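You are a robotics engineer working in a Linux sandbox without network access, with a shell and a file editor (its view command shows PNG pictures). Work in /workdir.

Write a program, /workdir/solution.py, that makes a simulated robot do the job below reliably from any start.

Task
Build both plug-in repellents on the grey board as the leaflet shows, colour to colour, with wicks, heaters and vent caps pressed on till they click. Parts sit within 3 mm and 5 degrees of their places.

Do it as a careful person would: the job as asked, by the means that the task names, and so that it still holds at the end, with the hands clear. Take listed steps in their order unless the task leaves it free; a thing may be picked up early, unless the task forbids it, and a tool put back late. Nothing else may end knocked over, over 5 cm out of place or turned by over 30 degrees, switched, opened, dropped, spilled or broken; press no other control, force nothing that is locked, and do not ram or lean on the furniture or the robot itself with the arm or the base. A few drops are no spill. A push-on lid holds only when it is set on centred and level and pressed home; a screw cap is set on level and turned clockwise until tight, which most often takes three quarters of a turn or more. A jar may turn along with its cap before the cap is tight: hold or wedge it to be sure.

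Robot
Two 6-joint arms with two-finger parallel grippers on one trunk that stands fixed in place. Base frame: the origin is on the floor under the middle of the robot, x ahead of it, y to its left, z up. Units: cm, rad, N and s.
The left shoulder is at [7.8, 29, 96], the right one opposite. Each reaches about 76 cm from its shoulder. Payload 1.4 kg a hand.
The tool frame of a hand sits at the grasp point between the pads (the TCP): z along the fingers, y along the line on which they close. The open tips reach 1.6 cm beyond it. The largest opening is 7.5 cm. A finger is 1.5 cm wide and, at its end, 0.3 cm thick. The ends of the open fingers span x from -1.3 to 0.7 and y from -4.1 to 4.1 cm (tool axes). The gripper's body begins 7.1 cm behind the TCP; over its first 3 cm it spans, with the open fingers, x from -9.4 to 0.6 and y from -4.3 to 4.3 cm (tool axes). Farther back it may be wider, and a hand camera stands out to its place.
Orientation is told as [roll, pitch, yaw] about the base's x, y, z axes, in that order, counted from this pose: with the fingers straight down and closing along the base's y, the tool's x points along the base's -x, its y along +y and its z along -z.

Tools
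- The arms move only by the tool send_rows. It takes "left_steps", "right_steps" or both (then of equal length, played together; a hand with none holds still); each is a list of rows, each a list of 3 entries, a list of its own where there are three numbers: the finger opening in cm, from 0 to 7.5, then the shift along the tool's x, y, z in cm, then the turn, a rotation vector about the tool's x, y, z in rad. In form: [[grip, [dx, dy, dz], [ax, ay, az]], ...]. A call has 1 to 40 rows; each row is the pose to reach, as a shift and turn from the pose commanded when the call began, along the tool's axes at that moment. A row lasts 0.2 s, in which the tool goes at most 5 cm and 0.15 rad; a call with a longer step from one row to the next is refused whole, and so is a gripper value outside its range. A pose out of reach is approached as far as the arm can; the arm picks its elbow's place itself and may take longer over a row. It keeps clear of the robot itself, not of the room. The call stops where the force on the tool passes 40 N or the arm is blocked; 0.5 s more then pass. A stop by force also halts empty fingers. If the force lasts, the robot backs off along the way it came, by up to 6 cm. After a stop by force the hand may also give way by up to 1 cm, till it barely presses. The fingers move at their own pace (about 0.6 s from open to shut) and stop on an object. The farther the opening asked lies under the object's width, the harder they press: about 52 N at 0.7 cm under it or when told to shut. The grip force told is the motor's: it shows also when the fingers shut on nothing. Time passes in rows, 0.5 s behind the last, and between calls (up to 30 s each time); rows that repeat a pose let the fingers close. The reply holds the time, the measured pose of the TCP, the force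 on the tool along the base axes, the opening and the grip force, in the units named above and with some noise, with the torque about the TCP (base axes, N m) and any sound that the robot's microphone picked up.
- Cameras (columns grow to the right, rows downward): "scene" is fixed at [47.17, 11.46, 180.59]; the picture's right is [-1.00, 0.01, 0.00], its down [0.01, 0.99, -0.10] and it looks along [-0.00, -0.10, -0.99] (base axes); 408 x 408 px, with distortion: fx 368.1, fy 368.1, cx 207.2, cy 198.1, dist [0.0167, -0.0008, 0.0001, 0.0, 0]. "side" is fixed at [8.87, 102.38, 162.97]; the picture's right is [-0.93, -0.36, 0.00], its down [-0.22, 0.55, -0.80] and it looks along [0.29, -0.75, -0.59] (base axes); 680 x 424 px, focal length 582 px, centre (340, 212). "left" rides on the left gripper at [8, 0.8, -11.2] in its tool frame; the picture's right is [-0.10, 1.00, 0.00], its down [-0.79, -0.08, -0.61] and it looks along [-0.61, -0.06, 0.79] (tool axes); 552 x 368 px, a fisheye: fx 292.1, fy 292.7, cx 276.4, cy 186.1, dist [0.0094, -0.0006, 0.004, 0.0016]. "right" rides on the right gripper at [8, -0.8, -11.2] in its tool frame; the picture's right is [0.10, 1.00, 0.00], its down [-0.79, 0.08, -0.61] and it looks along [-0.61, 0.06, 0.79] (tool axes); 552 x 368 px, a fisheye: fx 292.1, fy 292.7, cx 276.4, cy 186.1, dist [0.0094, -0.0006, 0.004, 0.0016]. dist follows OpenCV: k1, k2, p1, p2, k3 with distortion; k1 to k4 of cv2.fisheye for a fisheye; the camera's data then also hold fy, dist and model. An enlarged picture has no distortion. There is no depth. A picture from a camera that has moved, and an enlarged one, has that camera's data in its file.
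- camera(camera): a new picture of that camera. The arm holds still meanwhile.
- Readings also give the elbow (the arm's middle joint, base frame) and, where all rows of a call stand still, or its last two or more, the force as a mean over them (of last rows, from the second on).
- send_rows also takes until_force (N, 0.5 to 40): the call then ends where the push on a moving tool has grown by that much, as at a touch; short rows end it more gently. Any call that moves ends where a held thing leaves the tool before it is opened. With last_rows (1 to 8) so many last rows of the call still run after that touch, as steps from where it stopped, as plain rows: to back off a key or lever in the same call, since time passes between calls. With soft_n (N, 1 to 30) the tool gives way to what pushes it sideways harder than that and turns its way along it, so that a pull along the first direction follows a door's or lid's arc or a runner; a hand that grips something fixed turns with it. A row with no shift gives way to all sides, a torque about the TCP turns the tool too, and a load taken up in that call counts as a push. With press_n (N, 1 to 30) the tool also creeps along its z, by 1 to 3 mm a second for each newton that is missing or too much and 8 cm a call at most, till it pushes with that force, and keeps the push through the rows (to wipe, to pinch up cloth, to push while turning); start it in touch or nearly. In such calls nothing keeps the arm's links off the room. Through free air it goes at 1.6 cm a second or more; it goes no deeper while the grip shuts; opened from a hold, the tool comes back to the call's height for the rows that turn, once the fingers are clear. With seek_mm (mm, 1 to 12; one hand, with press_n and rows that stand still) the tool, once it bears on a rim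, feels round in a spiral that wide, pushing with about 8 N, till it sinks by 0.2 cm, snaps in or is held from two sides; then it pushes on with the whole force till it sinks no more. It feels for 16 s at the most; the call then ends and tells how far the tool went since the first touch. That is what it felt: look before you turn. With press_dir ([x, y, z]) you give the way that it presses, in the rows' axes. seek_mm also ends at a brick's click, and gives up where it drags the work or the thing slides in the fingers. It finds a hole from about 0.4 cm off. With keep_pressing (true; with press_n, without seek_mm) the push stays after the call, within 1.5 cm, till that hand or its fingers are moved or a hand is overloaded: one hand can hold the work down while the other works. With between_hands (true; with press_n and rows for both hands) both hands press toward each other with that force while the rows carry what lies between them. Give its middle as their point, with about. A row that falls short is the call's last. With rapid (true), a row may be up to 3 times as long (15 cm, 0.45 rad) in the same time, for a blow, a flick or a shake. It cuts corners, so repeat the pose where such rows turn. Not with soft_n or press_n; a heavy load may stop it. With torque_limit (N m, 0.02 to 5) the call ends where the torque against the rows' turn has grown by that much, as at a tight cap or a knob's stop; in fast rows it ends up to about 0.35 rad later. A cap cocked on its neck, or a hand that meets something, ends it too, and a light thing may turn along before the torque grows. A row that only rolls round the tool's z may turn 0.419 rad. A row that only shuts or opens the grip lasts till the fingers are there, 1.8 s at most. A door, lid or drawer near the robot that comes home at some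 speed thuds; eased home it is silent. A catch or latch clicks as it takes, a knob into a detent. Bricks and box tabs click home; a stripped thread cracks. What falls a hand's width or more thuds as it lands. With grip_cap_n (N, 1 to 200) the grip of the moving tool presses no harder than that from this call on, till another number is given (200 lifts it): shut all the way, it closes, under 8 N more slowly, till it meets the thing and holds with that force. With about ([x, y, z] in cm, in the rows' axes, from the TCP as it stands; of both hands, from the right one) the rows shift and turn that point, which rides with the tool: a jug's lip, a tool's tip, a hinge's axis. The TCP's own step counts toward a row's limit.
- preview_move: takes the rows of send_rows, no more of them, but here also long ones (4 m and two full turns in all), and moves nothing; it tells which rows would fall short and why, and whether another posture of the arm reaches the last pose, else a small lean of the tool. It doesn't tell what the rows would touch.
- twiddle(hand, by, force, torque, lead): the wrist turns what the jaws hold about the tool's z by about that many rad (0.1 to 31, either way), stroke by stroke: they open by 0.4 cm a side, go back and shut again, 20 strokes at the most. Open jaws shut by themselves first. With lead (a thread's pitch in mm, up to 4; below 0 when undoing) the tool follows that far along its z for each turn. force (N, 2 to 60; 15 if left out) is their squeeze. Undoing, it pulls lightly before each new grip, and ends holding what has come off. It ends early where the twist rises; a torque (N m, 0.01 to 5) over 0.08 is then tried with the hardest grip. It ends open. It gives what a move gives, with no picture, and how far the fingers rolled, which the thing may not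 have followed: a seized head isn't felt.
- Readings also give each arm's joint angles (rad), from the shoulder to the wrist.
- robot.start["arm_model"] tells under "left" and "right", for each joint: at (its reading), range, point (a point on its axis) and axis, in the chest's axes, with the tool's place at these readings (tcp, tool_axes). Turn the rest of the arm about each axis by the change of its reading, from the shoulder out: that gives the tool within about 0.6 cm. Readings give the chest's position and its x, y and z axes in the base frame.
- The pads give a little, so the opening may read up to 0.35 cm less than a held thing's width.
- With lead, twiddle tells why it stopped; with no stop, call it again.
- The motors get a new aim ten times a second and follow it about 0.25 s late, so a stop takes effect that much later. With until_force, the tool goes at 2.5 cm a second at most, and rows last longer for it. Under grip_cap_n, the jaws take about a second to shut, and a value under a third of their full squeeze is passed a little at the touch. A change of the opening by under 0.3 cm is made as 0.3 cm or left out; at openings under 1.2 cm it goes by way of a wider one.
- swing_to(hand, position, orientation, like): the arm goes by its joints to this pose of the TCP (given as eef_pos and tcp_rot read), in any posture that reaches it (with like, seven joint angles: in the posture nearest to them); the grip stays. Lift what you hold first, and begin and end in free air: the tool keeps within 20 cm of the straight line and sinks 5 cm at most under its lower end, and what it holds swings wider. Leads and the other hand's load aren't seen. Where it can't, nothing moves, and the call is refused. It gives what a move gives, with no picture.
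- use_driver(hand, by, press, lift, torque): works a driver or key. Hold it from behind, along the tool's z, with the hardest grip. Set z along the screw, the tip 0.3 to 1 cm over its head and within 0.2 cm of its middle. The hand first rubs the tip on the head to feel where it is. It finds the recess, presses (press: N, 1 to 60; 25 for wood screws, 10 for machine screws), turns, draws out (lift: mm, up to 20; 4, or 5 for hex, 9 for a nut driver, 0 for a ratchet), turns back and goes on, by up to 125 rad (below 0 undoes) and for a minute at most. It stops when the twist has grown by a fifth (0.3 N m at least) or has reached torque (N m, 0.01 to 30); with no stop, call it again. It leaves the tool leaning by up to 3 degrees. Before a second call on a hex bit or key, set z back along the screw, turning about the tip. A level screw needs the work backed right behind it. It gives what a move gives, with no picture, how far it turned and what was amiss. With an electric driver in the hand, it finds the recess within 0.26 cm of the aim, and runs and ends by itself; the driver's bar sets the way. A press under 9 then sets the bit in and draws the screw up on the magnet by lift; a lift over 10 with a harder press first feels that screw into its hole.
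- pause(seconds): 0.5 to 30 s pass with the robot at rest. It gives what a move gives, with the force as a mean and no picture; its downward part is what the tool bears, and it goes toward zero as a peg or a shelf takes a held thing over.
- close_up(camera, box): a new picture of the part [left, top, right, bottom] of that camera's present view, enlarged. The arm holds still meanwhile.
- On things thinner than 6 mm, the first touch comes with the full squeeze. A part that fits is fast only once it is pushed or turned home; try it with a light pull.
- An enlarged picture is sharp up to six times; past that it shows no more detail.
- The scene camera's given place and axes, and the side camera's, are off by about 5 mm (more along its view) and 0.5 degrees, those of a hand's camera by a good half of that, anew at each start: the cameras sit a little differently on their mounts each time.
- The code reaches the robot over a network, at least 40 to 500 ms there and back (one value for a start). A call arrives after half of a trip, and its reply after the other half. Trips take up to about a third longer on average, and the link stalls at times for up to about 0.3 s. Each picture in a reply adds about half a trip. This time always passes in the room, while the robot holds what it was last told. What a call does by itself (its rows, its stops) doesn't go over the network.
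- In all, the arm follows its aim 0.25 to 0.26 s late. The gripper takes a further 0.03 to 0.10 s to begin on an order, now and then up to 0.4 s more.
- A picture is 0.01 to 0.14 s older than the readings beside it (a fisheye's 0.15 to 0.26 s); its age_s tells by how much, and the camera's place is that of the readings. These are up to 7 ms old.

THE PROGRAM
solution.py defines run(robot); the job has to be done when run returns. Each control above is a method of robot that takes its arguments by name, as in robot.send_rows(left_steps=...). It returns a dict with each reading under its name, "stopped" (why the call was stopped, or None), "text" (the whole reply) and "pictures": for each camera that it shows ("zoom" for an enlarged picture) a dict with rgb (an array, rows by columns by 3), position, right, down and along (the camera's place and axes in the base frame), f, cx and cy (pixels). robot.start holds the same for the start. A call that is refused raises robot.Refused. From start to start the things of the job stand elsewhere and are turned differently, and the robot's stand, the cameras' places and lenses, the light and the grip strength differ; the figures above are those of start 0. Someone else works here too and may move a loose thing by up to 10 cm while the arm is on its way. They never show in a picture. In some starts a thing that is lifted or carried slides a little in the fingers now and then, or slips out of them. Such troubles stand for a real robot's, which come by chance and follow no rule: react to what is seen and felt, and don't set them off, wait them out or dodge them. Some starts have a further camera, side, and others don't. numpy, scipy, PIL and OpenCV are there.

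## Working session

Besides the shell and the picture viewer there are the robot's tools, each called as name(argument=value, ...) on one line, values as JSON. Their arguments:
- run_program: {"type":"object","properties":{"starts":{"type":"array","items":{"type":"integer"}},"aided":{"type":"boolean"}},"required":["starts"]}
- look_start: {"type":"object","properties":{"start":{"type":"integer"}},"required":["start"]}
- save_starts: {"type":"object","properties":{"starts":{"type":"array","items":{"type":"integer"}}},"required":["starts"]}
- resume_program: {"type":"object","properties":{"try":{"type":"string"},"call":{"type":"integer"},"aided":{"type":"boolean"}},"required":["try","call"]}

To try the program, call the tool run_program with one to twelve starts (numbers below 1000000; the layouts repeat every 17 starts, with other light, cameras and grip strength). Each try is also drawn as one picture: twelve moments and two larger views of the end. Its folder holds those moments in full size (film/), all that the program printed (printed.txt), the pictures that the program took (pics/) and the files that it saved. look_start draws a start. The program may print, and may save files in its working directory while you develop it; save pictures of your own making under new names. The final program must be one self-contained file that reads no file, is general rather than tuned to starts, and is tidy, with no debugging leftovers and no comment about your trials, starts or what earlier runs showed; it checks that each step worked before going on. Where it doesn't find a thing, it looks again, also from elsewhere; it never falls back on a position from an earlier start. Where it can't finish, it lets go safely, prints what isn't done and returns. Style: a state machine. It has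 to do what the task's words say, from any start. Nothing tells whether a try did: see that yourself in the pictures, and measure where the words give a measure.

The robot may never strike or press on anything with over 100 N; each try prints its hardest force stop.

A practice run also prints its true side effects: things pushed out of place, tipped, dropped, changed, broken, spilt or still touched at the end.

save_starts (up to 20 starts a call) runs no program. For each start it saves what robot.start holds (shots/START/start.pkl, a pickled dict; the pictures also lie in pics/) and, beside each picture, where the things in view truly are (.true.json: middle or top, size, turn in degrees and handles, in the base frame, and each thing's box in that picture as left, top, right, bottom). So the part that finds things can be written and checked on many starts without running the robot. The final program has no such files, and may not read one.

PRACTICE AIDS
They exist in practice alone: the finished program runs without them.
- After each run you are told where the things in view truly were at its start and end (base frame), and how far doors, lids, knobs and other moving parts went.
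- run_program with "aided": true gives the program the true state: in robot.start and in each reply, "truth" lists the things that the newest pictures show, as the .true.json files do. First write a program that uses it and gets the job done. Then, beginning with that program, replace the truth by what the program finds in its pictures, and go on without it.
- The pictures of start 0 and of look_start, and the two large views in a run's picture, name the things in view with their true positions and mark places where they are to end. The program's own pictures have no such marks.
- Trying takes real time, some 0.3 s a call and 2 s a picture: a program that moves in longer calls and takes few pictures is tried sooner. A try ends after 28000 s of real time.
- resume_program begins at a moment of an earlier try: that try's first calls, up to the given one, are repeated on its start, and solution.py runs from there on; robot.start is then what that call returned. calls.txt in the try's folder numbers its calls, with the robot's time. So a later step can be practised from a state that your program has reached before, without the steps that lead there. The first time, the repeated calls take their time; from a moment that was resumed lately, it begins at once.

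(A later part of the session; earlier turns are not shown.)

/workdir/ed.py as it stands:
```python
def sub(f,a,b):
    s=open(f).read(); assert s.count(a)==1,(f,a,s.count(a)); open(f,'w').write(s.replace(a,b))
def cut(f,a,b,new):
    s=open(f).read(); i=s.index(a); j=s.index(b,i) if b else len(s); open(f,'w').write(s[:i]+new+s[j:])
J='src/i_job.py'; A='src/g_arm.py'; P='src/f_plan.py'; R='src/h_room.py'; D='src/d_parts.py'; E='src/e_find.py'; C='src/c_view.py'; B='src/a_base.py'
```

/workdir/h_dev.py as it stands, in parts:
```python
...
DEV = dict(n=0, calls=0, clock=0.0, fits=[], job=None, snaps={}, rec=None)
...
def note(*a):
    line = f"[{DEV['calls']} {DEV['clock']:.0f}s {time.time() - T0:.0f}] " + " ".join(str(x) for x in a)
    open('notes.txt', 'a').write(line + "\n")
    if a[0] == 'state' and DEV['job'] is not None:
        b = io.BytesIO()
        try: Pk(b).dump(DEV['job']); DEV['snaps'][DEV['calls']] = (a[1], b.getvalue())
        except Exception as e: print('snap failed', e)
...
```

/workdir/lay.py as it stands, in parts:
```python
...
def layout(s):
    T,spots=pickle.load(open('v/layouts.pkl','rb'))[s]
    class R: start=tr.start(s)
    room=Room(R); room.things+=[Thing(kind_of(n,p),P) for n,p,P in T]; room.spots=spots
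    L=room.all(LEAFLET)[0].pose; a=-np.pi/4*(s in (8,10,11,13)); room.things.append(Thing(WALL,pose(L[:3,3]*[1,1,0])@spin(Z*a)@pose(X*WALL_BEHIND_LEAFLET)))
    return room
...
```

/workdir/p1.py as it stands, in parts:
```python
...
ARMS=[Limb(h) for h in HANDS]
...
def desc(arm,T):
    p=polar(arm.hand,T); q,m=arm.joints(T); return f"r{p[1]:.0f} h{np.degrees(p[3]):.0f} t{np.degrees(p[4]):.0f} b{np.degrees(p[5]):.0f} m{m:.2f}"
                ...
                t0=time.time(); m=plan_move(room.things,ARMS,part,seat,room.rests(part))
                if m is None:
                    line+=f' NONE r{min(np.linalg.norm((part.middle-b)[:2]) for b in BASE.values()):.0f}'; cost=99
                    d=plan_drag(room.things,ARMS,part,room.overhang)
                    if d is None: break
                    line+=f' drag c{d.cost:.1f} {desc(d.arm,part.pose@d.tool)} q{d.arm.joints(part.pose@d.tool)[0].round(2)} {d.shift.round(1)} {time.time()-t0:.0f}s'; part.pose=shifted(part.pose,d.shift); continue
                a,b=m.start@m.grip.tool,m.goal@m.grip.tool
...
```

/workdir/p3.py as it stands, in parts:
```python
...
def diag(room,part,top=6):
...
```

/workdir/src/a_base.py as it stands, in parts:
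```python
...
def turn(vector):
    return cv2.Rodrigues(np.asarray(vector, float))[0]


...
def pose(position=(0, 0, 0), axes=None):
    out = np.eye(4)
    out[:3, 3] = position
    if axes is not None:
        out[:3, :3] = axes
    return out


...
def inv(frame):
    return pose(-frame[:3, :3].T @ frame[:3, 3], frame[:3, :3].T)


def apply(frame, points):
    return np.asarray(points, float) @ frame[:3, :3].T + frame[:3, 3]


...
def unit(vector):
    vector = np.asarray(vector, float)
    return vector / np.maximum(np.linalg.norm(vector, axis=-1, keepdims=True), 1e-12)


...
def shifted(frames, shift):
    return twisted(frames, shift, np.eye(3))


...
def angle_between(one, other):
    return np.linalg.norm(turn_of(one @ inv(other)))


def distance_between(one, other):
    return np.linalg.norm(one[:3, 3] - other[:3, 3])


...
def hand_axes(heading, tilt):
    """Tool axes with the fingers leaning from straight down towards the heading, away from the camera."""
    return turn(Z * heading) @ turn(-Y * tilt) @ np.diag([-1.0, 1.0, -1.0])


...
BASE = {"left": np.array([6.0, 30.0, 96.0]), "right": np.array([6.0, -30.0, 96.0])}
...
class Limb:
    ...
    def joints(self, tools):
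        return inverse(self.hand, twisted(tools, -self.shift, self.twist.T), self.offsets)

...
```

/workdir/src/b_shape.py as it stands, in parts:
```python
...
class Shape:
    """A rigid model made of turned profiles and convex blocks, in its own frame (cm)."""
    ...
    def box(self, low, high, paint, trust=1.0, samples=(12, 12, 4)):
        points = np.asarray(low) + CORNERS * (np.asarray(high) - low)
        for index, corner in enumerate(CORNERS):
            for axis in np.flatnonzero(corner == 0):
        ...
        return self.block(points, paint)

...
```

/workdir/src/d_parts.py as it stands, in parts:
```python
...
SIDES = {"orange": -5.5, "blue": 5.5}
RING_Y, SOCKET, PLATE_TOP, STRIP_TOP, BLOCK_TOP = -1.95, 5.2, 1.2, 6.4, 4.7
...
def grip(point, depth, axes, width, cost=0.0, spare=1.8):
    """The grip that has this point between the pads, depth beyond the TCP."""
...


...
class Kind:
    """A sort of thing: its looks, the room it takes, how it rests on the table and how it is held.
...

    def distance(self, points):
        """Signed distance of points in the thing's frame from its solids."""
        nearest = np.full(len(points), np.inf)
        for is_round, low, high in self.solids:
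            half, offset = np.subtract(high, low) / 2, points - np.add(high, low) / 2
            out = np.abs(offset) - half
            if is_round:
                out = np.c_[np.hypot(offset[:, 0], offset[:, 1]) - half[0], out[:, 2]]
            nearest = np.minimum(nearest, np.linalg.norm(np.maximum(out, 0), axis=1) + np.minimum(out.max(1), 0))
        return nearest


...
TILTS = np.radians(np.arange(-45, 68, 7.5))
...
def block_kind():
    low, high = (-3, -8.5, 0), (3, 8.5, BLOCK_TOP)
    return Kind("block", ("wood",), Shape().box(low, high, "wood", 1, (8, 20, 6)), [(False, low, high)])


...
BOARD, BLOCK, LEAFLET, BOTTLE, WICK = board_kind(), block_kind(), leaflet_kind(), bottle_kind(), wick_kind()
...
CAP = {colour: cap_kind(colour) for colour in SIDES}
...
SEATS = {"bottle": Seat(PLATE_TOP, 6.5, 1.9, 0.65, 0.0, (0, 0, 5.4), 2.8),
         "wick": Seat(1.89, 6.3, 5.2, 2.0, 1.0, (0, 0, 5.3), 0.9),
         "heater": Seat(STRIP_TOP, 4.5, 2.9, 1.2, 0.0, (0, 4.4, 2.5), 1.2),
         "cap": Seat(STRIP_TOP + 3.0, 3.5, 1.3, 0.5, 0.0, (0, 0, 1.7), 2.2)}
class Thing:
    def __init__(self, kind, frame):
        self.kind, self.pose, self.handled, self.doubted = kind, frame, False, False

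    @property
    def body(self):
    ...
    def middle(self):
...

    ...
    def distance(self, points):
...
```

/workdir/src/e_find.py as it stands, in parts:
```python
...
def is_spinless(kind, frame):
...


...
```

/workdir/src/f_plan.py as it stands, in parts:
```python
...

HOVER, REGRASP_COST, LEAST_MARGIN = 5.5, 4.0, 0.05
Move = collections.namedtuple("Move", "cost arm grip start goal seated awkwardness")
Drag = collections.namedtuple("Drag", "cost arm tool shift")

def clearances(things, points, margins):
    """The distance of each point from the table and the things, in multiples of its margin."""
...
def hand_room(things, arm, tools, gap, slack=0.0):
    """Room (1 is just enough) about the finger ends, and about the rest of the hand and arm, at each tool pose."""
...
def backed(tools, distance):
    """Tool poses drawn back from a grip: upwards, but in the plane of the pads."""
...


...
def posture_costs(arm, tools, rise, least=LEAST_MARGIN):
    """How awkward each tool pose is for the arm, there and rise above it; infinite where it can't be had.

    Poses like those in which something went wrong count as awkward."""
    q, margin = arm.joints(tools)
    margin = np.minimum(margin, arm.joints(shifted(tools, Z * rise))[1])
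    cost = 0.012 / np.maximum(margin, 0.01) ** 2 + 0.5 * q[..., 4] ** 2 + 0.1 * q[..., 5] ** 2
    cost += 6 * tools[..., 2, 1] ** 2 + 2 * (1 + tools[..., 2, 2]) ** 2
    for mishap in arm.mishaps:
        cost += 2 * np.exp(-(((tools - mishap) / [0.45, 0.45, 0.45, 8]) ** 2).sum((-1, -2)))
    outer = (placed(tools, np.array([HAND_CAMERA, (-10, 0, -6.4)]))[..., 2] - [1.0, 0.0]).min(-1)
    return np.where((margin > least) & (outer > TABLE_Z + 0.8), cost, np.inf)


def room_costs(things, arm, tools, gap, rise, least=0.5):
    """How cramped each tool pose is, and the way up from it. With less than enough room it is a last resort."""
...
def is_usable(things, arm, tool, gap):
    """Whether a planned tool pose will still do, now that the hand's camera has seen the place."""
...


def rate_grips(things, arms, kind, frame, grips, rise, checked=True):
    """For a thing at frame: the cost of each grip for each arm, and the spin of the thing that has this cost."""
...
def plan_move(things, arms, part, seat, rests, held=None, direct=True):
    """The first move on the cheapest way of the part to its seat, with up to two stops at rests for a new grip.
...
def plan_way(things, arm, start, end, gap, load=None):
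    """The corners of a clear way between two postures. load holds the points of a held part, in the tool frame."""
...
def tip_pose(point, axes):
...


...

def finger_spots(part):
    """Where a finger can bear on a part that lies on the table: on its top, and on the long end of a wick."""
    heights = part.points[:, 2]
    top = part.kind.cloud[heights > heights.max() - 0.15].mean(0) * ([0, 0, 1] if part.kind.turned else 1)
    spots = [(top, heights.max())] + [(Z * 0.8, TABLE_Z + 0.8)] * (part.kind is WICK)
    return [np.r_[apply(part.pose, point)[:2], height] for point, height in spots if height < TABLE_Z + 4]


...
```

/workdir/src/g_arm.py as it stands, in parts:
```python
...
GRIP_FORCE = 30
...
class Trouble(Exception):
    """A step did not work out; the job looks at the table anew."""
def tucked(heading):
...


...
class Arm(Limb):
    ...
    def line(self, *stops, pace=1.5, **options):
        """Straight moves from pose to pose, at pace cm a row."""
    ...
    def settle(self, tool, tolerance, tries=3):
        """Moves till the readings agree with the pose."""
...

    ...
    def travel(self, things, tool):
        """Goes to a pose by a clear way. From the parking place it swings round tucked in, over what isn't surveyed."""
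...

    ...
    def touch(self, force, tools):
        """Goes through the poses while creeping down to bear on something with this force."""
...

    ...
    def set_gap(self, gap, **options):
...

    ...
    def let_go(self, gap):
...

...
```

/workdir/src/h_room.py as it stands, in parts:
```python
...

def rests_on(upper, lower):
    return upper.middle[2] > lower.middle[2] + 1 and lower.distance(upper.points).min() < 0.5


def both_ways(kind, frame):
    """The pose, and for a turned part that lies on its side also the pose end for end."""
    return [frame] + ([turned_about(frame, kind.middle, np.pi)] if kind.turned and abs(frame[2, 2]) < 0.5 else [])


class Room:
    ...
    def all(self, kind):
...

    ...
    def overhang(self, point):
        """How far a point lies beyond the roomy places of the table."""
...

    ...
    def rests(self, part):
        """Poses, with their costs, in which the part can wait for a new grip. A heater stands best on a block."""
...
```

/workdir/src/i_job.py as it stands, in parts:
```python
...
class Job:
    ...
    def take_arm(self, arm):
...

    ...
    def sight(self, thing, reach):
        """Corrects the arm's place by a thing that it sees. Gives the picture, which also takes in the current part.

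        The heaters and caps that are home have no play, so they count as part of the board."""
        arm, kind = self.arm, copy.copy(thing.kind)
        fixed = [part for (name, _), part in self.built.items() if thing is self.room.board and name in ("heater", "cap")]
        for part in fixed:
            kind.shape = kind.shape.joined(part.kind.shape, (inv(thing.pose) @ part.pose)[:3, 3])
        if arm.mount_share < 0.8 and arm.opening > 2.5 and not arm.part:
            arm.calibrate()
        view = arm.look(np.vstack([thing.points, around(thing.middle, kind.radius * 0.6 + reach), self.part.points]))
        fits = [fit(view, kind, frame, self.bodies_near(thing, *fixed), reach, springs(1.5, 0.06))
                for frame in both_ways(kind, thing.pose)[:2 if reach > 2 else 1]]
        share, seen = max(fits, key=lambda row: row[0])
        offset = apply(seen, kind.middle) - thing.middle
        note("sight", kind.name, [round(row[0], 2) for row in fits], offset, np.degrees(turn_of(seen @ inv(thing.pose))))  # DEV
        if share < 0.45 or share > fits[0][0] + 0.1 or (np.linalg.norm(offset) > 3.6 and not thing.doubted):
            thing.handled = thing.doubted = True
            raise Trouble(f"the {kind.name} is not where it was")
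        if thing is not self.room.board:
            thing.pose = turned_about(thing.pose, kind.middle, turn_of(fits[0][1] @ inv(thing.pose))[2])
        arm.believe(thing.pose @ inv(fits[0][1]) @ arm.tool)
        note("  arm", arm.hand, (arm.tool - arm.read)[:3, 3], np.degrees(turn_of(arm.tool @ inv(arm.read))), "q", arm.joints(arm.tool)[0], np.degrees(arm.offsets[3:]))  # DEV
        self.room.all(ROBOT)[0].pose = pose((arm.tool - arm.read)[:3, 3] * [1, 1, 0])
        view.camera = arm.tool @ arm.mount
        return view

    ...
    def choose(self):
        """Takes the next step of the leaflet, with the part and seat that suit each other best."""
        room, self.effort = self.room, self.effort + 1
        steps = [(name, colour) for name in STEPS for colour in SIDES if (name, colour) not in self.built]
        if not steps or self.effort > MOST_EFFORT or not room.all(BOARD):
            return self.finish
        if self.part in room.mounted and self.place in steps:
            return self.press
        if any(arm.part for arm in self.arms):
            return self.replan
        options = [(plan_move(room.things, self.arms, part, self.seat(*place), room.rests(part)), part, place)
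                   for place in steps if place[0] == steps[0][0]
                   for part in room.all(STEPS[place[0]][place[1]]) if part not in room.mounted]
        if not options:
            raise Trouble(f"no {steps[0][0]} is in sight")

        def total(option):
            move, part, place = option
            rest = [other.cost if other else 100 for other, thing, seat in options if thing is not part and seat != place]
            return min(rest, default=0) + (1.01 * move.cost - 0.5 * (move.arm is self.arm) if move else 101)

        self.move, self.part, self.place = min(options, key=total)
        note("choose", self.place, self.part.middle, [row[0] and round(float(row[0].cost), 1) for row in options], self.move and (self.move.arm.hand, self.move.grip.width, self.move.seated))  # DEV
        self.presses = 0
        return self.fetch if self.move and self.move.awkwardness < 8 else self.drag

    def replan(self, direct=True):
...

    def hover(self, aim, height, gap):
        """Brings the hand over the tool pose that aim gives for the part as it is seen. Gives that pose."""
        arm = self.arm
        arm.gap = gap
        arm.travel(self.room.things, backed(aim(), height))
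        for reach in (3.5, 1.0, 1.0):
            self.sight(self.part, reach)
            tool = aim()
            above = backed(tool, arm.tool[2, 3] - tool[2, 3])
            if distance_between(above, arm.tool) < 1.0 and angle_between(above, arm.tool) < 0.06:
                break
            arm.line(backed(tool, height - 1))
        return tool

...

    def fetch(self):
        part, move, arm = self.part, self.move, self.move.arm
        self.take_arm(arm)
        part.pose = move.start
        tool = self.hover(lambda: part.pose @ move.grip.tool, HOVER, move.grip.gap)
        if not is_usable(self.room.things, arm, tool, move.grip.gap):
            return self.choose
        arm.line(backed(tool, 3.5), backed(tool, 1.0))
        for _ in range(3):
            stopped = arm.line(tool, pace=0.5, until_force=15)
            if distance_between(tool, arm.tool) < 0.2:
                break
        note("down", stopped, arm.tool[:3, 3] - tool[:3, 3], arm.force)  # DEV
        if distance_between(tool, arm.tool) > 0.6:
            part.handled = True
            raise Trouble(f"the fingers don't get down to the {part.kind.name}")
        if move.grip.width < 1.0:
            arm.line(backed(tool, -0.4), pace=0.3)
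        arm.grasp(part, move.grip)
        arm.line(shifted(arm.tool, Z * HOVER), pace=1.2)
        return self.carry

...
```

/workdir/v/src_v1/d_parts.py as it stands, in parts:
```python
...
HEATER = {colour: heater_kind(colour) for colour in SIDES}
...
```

```bash
cd /workdir && python3 - <<'E'
from ed import *
cut(P,"def finger_spots(part):",None,'''def is_free(things, moved, shift):
    """Whether the moved things can slide by shift without coming nearer than a finger's width to the others."""
    points = np.vstack([thing.points for thing in moved]) + Z
    room = clearances([thing for thing in things if thing not in moved], points + np.outer(PARTS, shift)[:, None], 0.9)
    return room.min() > min(room[0].min() - 0.3, 1)


def grip_cost_after(things, arms, part, moved, shift):
    after = {thing: Thing(thing.kind, shifted(thing.pose, shift)) if thing in moved else thing for thing in things}
    return rate_grips(list(after.values()), arms, part.kind, after[part].pose, part.kind.grips, HOVER)[0].min()


def sliding_cost(things, arm, tool, gap, shift):
    tools = tool + np.array([pose(part * shift) - np.eye(4) for part in PARTS])
    return (0.3 * posture_costs(arm, tools, 3.0, -0.08) + room_costs(things, arm, tools, gap, 3.0)).max()


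def hooks(things, arms, part):
    """The ways to draw a cap that lies flat to where it can be gripped, with a finger's corner in its hole."""
    others = [thing for thing in things if thing is not part]
    arm = min(arms, key=lambda arm: np.linalg.norm(part.middle - BASE[arm.hand]))
    inward = unit((BASE[arm.hand] - part.middle) * [1, 1, 0])
    spot, bearing = part.middle + 0.85 * Z + 0.3 * inward, math.atan2(-inward[1], -inward[0])
    angles = np.radians(list(itertools.product(range(-18, 19, 6), range(5, 72, 2), range(-100, 101, 10))))
    tools = np.array([tip_pose(spot, hand_axes(bearing + heading, tilt) @ turn(Z * roll)) for heading, tilt, roll in angles])
    bluntness = 5 * (0.7 - np.abs(tools[:, 2, :2]).min(1))
    costs = bluntness + 0.3 * posture_costs(arm, tools, 3.0, -0.08)
    costs[costs < np.inf] += room_costs(others, arm, tools[costs < np.inf], 0.0, 3.0)
    for angle, length in itertools.product(np.radians(range(-80, 81, 20)), (5, 8, 11, 14)):
        shift = length * turn(Z * angle) @ inward
        if is_free(things, [part], shift):
            onward = 0.15 * length + angle ** 2 + 2 * grip_cost_after(things, arms, part, [part], shift)
            for index in np.argsort(costs)[:12]:
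                cost = onward + bluntness[index] + sliding_cost(others, arm, tools[index], 0.0, shift)
                yield Drag(cost, arm, [part], tools[index], shift)


def shoves(things, arms, part):
    """The ways to slide a block, and what stands on it, a little aside if it keeps the hand from the part."""
    for block in things:
        if block.kind is BLOCK and block.distance(part.points).min() < 9 and not rests_on(part, block):
            moved = [block] + [thing for thing in things if rests_on(thing, block)]
            costs = rate_grips(things, arms, BLOCK, block.pose, BLOCK.grips, HOVER)[0]
            index, choice = np.unravel_index(costs.argmin(), costs.shape)
            arm, tool = arms[index], block.pose @ BLOCK.grips[choice].tool
            others = [thing for thing in things if thing not in moved]
            for angle in np.radians(range(0, 360, 45)):
                shift = block.first_place + MOST_SHOVE * block.pose[:3, :3] @ turn(Z * angle) @ X - block.middle
                if is_free(things, moved, shift):
                    cost = costs.min() + sliding_cost(others, arm, tool, 7.5, shift)
                    yield Drag(2 + cost + grip_cost_after(things, arms, part, moved, shift), arm, moved, tool, shift)


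def plan_drag(things, arms, part, overhang):
    """The best way to bring a part within the hand's reach by sliding it, or what is in the way, on the table."""
    drags = list(shoves(things, arms, part))
    if part.kind.name == "cap" and is_spinless(part.kind, part.pose):
        drags += hooks(things, arms, part)
    drags = [drag for drag in drags if drag.cost < np.inf
             and overhang(drag.moved[0].middle + drag.shift) < max(overhang(drag.moved[0].middle), 0) + 1]
    return min(drags, key=lambda drag: drag.cost, default=None)
''')
sub(P,'"cost arm tool shift")','"cost arm moved tool shift")')
sub(P,"HOVER, REGRASP_COST, LEAST_MARGIN = 5.5, 4.0, 0.05","HOVER, REGRASP_COST, LEAST_MARGIN, MOST_SHOVE, PARTS = 5.5, 4.0, 0.05, 3.2, np.linspace(0, 1, 6)")
sub(P,"cost = 0.012 / np.maximum(margin, 0.01) ** 2 + 0.5 * q[..., 4] ** 2 + 0.1 * q[..., 5] ** 2","cost = 0.012 / np.maximum(margin, 0.03) ** 2 + 100 * np.maximum(0.03 - margin, 0) + q[..., 4:] ** 2 @ [0.5, 0.1]")
cut(R,"def rests_on(","def both_ways","")
sub(D,'''    def distance(self, points):
        return self.kind.distance(apply(inv(self.pose), points))
''','''    def distance(self, points):
        return self.kind.distance(apply(inv(self.pose), points))


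def rests_on(upper, lower):
    return upper.middle[2] > lower.middle[2] + 1 and lower.distance(upper.points).min() < 0.5
''')
sub(D,"self.handled, self.doubted = kind, frame, False, False\n","self.handled, self.doubted = kind, frame, False, False\n        self.first_place = self.middle\n")
sub(D,'''    return Kind("block", ("wood",), Shape().box(low, high, "wood", 1, (8, 20, 6)), [(False, low, high)])''',
'''    grips = [grip((0, y, 3.6), 0.6, hand_axes(along, tilt), 6.0)
             for y in (-6.5, 6.5) for along in (-np.pi / 2, np.pi / 2) for tilt in TILTS]
    return Kind("block", ("wood",), Shape().box(low, high, "wood", 1, (8, 20, 6)), [(False, low, high)], grips=grips)''')
cut(J,"    def hover(self, aim, height, gap):","    def fetch(self):",'''    def hover(self, thing, tool, height, gap):
        """Brings the hand over a tool pose, which turns with the thing as that is seen. Gives the pose."""
        arm, on_thing = self.arm, inv(thing.pose) @ tool
        arm.gap = gap
        arm.travel(self.room.things, backed(tool, height))
        for reach in (3.5, 1.0, 1.0):
            self.sight(thing, reach)
            tool = thing.pose @ on_thing
            above = backed(tool, arm.tool[2, 3] - tool[2, 3])
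            if distance_between(above, arm.tool) < 1.0 and angle_between(above, arm.tool) < 0.06:
                break
            arm.line(backed(tool, height - 1))
        return tool

    def reach_down(self, thing, tool):
        arm = self.arm
        arm.line(backed(tool, 3.5), backed(tool, 1.0))
        for _ in range(3):
            stopped = arm.line(tool, pace=0.5, until_force=15)
            if distance_between(tool, arm.tool) < 0.2:
                break
        note("down", stopped, arm.tool[:3, 3] - tool[:3, 3], arm.force)  # DEV
        if distance_between(tool, arm.tool) > 0.6:
            thing.handled = True
            raise Trouble(f"the fingers don't get down to the {thing.kind.name}")

    def make_room(self):
        """Slides a part that is hard to grip, or the block that is in the way, over the table."""
        drag = plan_drag(self.room.things, self.arms, self.part, self.room.overhang)
        if self.move and (drag is None or drag.cost > self.move.awkwardness):
            return self.fetch
        if drag is None:
            raise Trouble(f"the {self.part.kind.name} is out of reach")
        note("drag", drag.arm.hand, round(drag.cost, 1), drag.moved[0].middle, drag.shift)  # DEV
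        self.take_arm(drag.arm)
        (self.hook if drag.moved[0] is self.part else self.shove)(drag)
        for thing in drag.moved:
            thing.pose, thing.handled = shifted(thing.pose, drag.shift), True
        return self.survey

    def hook(self, drag):
        """The finger weaves at first, to drop into the hole."""
        arm, way = self.arm, unit(drag.shift)
        tool = shifted(self.hover(self.part, shifted(drag.tool, 2.5 * Z), 2.5, 2.8), -2.5 * Z - 0.4 * way)
        arm.gap = 0.0
        arm.line(shifted(tool, Z * 2.5), shifted(tool, Z * 1.5), pace=0.6)
        arm.settle(shifted(tool, Z * 0.5), 0.15)
        arm.touch(4, [arm.tool] * 6)
        note("on top", arm.tool[:3, 3] - tool[:3, 3], arm.force)  # DEV
        weave = [0.08 * row * way + 0.6 * math.sin(row * np.pi / 5) * np.cross(Z, way) for row in range(1, 16)]
        arm.touch(4, [shifted(arm.tool, step) for step in (*weave, *np.linspace(weave[-1], drag.shift + 1.5 * way, 20))])
        note("dragged", arm.tool[:3, 3] - tool[:3, 3], arm.force, arm.reply["stopped"])  # DEV
        arm.line(shifted(arm.tool, Z * 4.0))

    def shove(self, drag):
        arm, block = self.arm, drag.moved[0]
        tool = self.hover(block, drag.tool, HOVER, 7.5)
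        self.reach_down(block, tool)
        arm.set_gap(0.0, grip_cap_n=GRIP_FORCE)
        for _ in range(2):
            stopped = arm.line(shifted(tool, drag.shift), pace=0.4, until_force=20)
            note("shoved", arm.tool[:3, 3] - tool[:3, 3], arm.force, arm.opening, stopped)  # DEV
        arm.let_go(7.5)
        arm.line(backed(arm.tool, HOVER))

''')
cut(J,"        tool = self.hover(lambda: part.pose @ move.grip.tool","        if move.grip.width < 1.0:",'''        tool = self.hover(part, part.pose @ move.grip.tool, HOVER, move.grip.gap)
        if not is_usable(self.room.things, arm, tool, move.grip.gap):
            return self.choose
        self.reach_down(part, tool)
''')
sub(J,"else self.drag\n","else self.make_room\n")
sub(J,"self.part.points]))\n        fits","self.part.points]))\n        fits")
sub('p1.py',"{desc(d.arm,part.pose@d.tool)} q{d.arm.joints(part.pose@d.tool)[0].round(2)} {d.shift.round(1)} {time.time()-t0:.0f}s'; part.pose=shifted(part.pose,d.shift); continue","{d.moved[0].kind.name} {desc(d.arm,d.tool)} q{d.arm.joints(d.tool)[0].round(2)} {d.shift.round(1)} {time.time()-t0:.0f}s'\n                    for t in d.moved: t.pose=shifted(t.pose,d.shift)\n                    continue")
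sub('p1.py',"if m is None:","if m is None or m.awkwardness>8 and k==0:")
sub('p1.py',"if d is None: break","if d is None and m is None: break\n                    if d is None or m and d.cost>m.awkwardness: continue")
E
cat > p5.py <<'E'
from p1 import *
for s in (8,10,11,13):
    room=layout(s); B=room.board
    for b,c in zip(room.all(BOTTLE),SIDES): b.pose=B.pose@pose((SIDES[c],RING_Y,PLATE_TOP))
    if s!=11: room.things=[t for t in room.things if t.kind.name not in ('heater','wick')]
    for p in (room.all(WICK) if s==11 else room.all(CAP['orange'])):
      for dx in (0,0.6):
        p.pose=shifted(p.pose,X*dx)
        m=plan_move(room.things,ARMS,p,B.pose@pose((-5.5,RING_Y,SEATS[p.kind.name].height)),room.rests(p))
        t0=time.time(); d=plan_drag(room.things,ARMS,p,room.overhang)
        if d:
            end=d.arm.joints(backed(d.tool,HOVER) if s==11 else backed(shifted(d.tool,2.5*Z),2.5))[0]; w=plan_way(room.things,d.arm,tucked(end[0]),end,7.5 if s==11 else 2.8)
        print(s,p.kind.name,p.middle.round(1),m and round(m.awkwardness,1),d and (d.arm.hand,d.moved[0].kind.name,float(round(d.cost,1)),desc(d.arm,d.tool),d.arm.joints(d.tool)[0].round(2),d.shift.round(1),w is not None),'%.1fs'%(time.time()-t0))
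E
python3 p5.py
```

```text
8 cap [75.5 43.5 74.8] None ('left', 'cap', 4.1, 'r70 h-68 t39 b43 m0.21', array([0.19, 1.34, 0.81, 0.04, 0.17, 0.82]), array([-7.9, -1.5,  0. ]), True) 3.6s
8 cap [76.1 43.5 74.8] None ('left', 'cap', 4.3, 'r70 h-63 t40 b45 m0.20', array([ 0.16,  1.36,  0.8 , -0.01,  0.06,  0.74]), array([-7.9, -1.5,  0. ]), True) 3.7s
10 cap [76.3 30.8 74.8] None ('left', 'cap', 5.8, 'r69 h39 t40 b-45 m0.07', array([ 0.13,  1.46,  0.58,  0.15,  0.36, -0.45]), array([-10.4,   3.6,   0. ]), True) 3.1s
10 cap [76.9 30.8 74.8] None ('left', 'cap', 5.6, 'r70 h-72 t38 b40 m0.13', array([0.03, 1.38, 0.68, 0.17, 0.26, 0.9 ]), array([-13.2,   4.6,   0. ]), True) 3.0s
11 wick [77.5 21.2 75.2] None None 0.1s
11 wick [78.1 21.2 75.2] None None 0.1s
11 wick [26.9  3.3 75.2] 10.9 ('left', 'block', 2.3, 'r37 h12 t7 b0 m0.96', array([-0.83,  0.63,  1.81,  0.57, -0.03, -0.2 ]), array([ 0.5, -3.2,  0. ]), True) 2.6s
11 wick [27.5  3.3 75.2] 2.3 ('left', 'block', 2.3, 'r37 h12 t7 b0 m0.96', array([-0.83,  0.63,  1.81,  0.57, -0.03, -0.2 ]), array([ 2.6, -1.9,  0. ]), True) 2.4s
13 cap [80.5 33.4 74.8] None ('left', 'cap', 6.3, 'r73 h-87 t35 b56 m0.07', array([ 0.06,  1.52,  0.56, -0.02,  0.3 ,  1.03]), array([-13.4,   4.2,   0. ]), True) 3.1s
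13 cap [81.1 33.4 74.8] None ('left', 'cap', 7.2, 'r74 h-90 t36 b61 m0.08', array([ 0.07,  1.54,  0.59, -0.14,  0.31,  1.01]), array([-13.4,   4.2,   0. ]), True) 3.2s
```

```bash
cd /workdir && cat > p4.py <<'E'
from p3 import *
room=layout(11); B=room.board
for b,c in zip(room.all(BOTTLE),SIDES): b.pose=B.pose@pose((SIDES[c],RING_Y,PLATE_TOP))
w=room.all(WICK)[0]; blk=room.all(BLOCK)[0]; ht=room.all(HEATER['orange'])[0]
print(len(BLOCK.grips),blk.distance(w.points).min(),rests_on(ht,blk)); diag(room,blk,8)
for a in range(0,360,45):
    sh=MOST_SHOVE*blk.pose[:3,:3]@turn(Z*np.radians(a))@X
    print(a,sh.round(1),is_free(room.things,[blk,ht],sh),grip_cost_after(room.things,ARMS,w,[blk,ht],sh))
sh=-3.2*blk.pose[:3,0]*np.sign(blk.pose[:3,0]@(w.middle-blk.middle)); blk.pose=shifted(blk.pose,sh); ht.pose=shifted(ht.pose,sh); diag(room,w,6)
E
python3 p4.py
```

```text
52 4.301931328522926 True
block [67.6 19.9 76.4] axis [0. 0. 1.] 5
    l w6.0 c2.5 r57 h-45 t30 b-0 m0.16 ends 4.15 hand 8.01 (block [-0.6 -3.8  1.6]) link 16.3
    l w6.0 c0.4 r57 h-45 t37 b0 m0.38 ends 4.15 hand 6.26 (block [-0.6 -3.8  1.6]) link 17.2
    l w6.0 c0.4 r57 h-45 t45 b-0 m0.58 ends 4.15 hand 4.45 (block [-0.6 -3.8  1.6]) link 15.8
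    l w6.0 c0.6 r57 h-45 t52 b-0 m0.69 ends 4.15 hand 2.62 (table [ 10.5  -0.1 -12.4]) link 15.7
    l w6.0 c0.9 r57 h-45 t60 b-0 m0.59 ends 4.15 hand 0.80 (table [ 10.5  -0.1 -12.4]) link 15.6
0 [-2.5 -2.1  0. ] True inf
45 [-0.3 -3.2  0. ] False inf
90 [ 2.1 -2.5  0. ] False inf
135 [ 3.2 -0.3  0. ] False inf
180 [2.5 2.1 0. ] True inf
225 [0.3 3.2 0. ] True inf
270 [-2.1  2.5  0. ] True inf
315 [-3.2  0.3  0. ] True inf
wick [77.5 21.2 75.2] axis [ 0.69 -0.72  0.  ] 6
    l w0.7 c3.1 r69 h-64 t35 b38 m0.11 ends -0.07 hand 0.21 (table [ 0.6 -1.1  1.6]) link 8.7
    l w0.7 c2.2 r69 h-70 t41 b41 m0.25 ends -0.15 hand 0.26 (table [ 0.6 -1.1  1.6]) link 9.3
    l w0.7 c3.1 r69 h-70 t30 b48 m0.28 ends -0.59 hand -1.39 (heater [-4.7 -4.3 -6.4]) link 7.0
    l w0.7 c3.1 r69 h-77 t35 b52 m0.41 ends -0.66 hand -1.50 (heater [-4.7 -4.3 -6.4]) link 7.8
    l w0.7 c3.7 r69 h-64 t25 b45 m0.12 ends -0.46 hand -2.09 (heater [-2.  -4.3 -6.4]) link 6.4
    l w2.3 c4.8 r72 h-75 t35 b52 m0.08 ends -5.68 hand -1.75 (table [ 0.6 -2.3  1.6]) link 5.1
```

```bash
cd /workdir && cat > p4.py <<'E'
from p1 import *
arm=ARMS[0]
room=layout(11); B=room.board
for b,c in zip(room.all(BOTTLE),SIDES): b.pose=B.pose@pose((SIDES[c],RING_Y,PLATE_TOP))
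w=room.all(WICK)[0]; blk=room.all(BLOCK)[0]; ht=room.all(HEATER['orange'])[0]; b0,h0=blk.pose,ht.pose
for sh in ([0,0,0],[-2.5,-2.1,0],[-0.3,-3.2,0]):
  blk.pose,ht.pose=shifted(b0,sh),shifted(h0,sh)
  for skew in (0,10,20,30):
    rows=[]
    for z in (0.6,):
      for pitch in np.radians(np.arange(40,65,1)):
        for bank in np.radians(np.arange(-10,41,2.5)):
          for sg in (1,):
            ax=w.pose[:3,2]; hd=math.atan2(ax[1],ax[0])+sg*np.radians(skew); u=np.array([math.cos(hd),math.sin(hd),0])
            g=grip(apply(w.pose,Z*z),1.2,turn(u*bank)@hand_axes(hd,pitch),0.7,0,1.0+skew/30); rows.append((g.tool,z,np.degrees(pitch),np.degrees(bank),sg,g.gap))
    tools=np.array([r[0] for r in rows]); m=arm.joints(tools)[1]; m2=arm.joints(backed(tools,5.5))[1]; m3=arm.joints(shifted(tools,5.5*Z))[1]; e,h=hand_room(room.things,arm,tools,rows[0][5])
    c=-np.minimum(np.minimum(e,h),m*8)
    print('shift',sh,'skew',skew)
    for i in np.argsort(c)[:2]: print('    ',np.round(rows[i][1:],1),desc(arm,tools[i]),'m2 %.2f m3 %.2f e%.2f h%.2f'%(m2[i],m3[i],e[i],h[i]))
E
python3 p4.py
```

```text
shift [0, 0, 0] skew 0
     [ 0.6 57.  10.   1.   1.7] r69 h-56 t56 b18 m0.02 m2 0.09 m3 0.02 e1.41 h-0.20
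     [ 0.6 56.  10.   1.   1.7] r69 h-55 t55 b18 m-0.00 m2 0.07 m3 -0.00 e1.41 h-0.23
shift [0, 0, 0] skew 10
     [ 0.6 52.   7.5  1.   2. ] r69 h-40 t51 b12 m-0.00 m2 0.03 m3 -0.01 e1.56 h-0.02
     [ 0.6 54.   5.   1.   2. ] r69 h-38 t54 b8 m0.01 m2 0.03 m3 0.00 e1.84 h-0.06
shift [0, 0, 0] skew 20
     [ 0.6 55.  -5.   1.   2.4] r69 h-14 t55 b-9 m0.03 m2 0.00 m3 0.02 e1.74 h0.15
     [ 0.6 54.  -2.5  1.   2.4] r69 h-17 t54 b-4 m0.03 m2 0.01 m3 0.02 e2.09 h0.03
shift [0, 0, 0] skew 30
     [  0.6  54.  -10.    1.    2.7] r69 h3 t53 b-17 m0.07 m2 0.04 m3 0.07 e0.93 h0.25
     [  0.6  53.  -10.    1.    2.7] r69 h2 t52 b-16 m0.04 m2 0.01 m3 0.03 e0.93 h0.25
shift [-2.5, -2.1, 0] skew 0
     [ 0.6 53.  17.5  1.   1.7] r69 h-63 t50 b28 m0.09 m2 0.21 m3 0.09 e0.74 h0.78
     [ 0.6 52.  17.5  1.   1.7] r69 h-62 t49 b27 m0.08 m2 0.19 m3 0.07 e0.74 h1.02
shift [-2.5, -2.1, 0] skew 10
     [ 0.6 53.  12.5  1.   2. ] r69 h-47 t51 b20 m0.11 m2 0.17 m3 0.10 e1.00 h0.79
     [ 0.6 51.  15.   1.   2. ] r69 h-49 t49 b23 m0.10 m2 0.17 m3 0.09 e0.74 h1.27
shift [-2.5, -2.1, 0] skew 20
     [ 0.6 52.  10.   1.   2.4] r69 h-33 t51 b16 m0.11 m2 0.14 m3 0.11 e1.08 h1.03
     [ 0.6 53.   7.5  1.   2.4] r69 h-31 t52 b12 m0.11 m2 0.14 m3 0.11 e1.41 h0.79
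shift [-2.5, -2.1, 0] skew 30
     [ 0.6 52.   7.5  1.   2.7] r69 h-20 t51 b12 m0.12 m2 0.12 m3 0.11 e1.30 h1.04
     [ 0.6 52.  10.   1.   2.7] r69 h-23 t51 b16 m0.13 m2 0.14 m3 0.13 e0.93 h1.03
shift [-0.3, -3.2, 0] skew 0
     [ 0.6 53.  17.5  1.   1.7] r69 h-63 t50 b28 m0.09 m2 0.21 m3 0.09 e0.74 h0.78
     [ 0.6 52.  17.5  1.   1.7] r69 h-62 t49 b27 m0.08 m2 0.19 m3 0.07 e0.74 h1.02
shift [-0.3, -3.2, 0] skew 10
     [ 0.6 53.  12.5  1.   2. ] r69 h-47 t51 b20 m0.11 m2 0.17 m3 0.10 e1.00 h0.79
     [ 0.6 51.  15.   1.   2. ] r69 h-49 t49 b23 m0.10 m2 0.17 m3 0.09 e0.74 h1.27
shift [-0.3, -3.2, 0] skew 20
     [ 0.6 53.   7.5  1.   2.4] r69 h-31 t52 b12 m0.11 m2 0.14 m3 0.11 e1.41 h0.79
     [ 0.6 52.  10.   1.   2.4] r69 h-33 t51 b16 m0.11 m2 0.14 m3 0.11 e1.08 h0.72
shift [-0.3, -3.2, 0] skew 30
     [ 0.6 53.   0.   1.   2.7] r69 h-11 t53 b-0 m0.11 m2 0.10 m3 0.10 e2.46 h0.80
     [ 0.6 52.   2.5  1.   2.7] r69 h-14 t52 b4 m0.09 m2 0.09 m3 0.08 e2.06 h0.87
```

```bash
cd /workdir && ls && wc -l src/*.py && cat build.sh && cat ed.py && cat nt.sh
```

```text
__pycache__
ba.py
build.sh
c1.py
c2.py
c3.py
dv.py
e1.py
e2.py
e3.py
ed.py
g1.py
h_dev.py
h_survey.py
k1.py
k10.py
k11.py
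k12.py
k13.py
k14.py
k15.py
k16.py
k17.py
k18.py
k2.py
k3.py
k4.py
k5.py
k6.py
k7.py
k8.py
k9.py
lay.py
m1.py
m2.py
m3.py
mont.py
nt.sh
p1.py
p2.py
p3.py
p4.py
p5.py
p6.py
pics
pm.py
runs
shots
solution.py
src
start0
t1.py
t2.py
t3.py
t4.py
t5.py
t6.py
top.py
tr.py
v
w1.py
w2.py
w3.py
x1.py
x2.py
x3.py
x4.py
x5.py
x6.py
   196 src/a_base.py
   110 src/b_shape.py
   188 src/c_view.py
   225 src/d_parts.py
   144 src/e_find.py
   265 src/f_plan.py
   219 src/g_arm.py
   147 src/h_room.py
   466 src/i_job.py
  1960 total
#!/bin/sh
# ./build.sh | ./build.sh final | ./build.sh FOLDER CALL [experiment.py]
cd /workdir
if [ "$1" = final ]; then cat src/*.py | grep -v '# DEV$' > solution.py
elif [ "$1" = exp ]; then (cat src/*.py h_dev.py; echo "RESUME = None"; cat $2) > solution.py
elif [ -n "$1" ]; then (cat src/*.py h_dev.py; echo "RESUME = ('$1', $2)"; [ -n "$3" ] && cat $3) > solution.py
else (cat src/*.py h_dev.py; echo "RESUME = None") > solution.py; fi
python3 -m py_compile solution.py
def sub(f,a,b):
    s=open(f).read(); assert s.count(a)==1,(f,a,s.count(a)); open(f,'w').write(s.replace(a,b))
def cut(f,a,b,new):
    s=open(f).read(); i=s.index(a); j=s.index(b,i) if b else len(s); open(f,'w').write(s[:i]+new+s[j:])
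J='src/i_job.py'; A='src/g_arm.py'; P='src/f_plan.py'; R='src/h_room.py'; D='src/d_parts.py'; E='src/e_find.py'; C='src/c_view.py'; B='src/a_base.py'
#!/bin/sh
# condensed notes of a run
grep -v -E "  arm |confirm|check |measure False 0\.[789]|state (carry|fetch|choose|glance|insert|verify|press)|mount 0\.[6-9]" runs/$1/notes.txt | sed -E 's/ +/ /g; s/\[ /[/g; s/ \]/]/g' | cut -c1-${2:-130}
```

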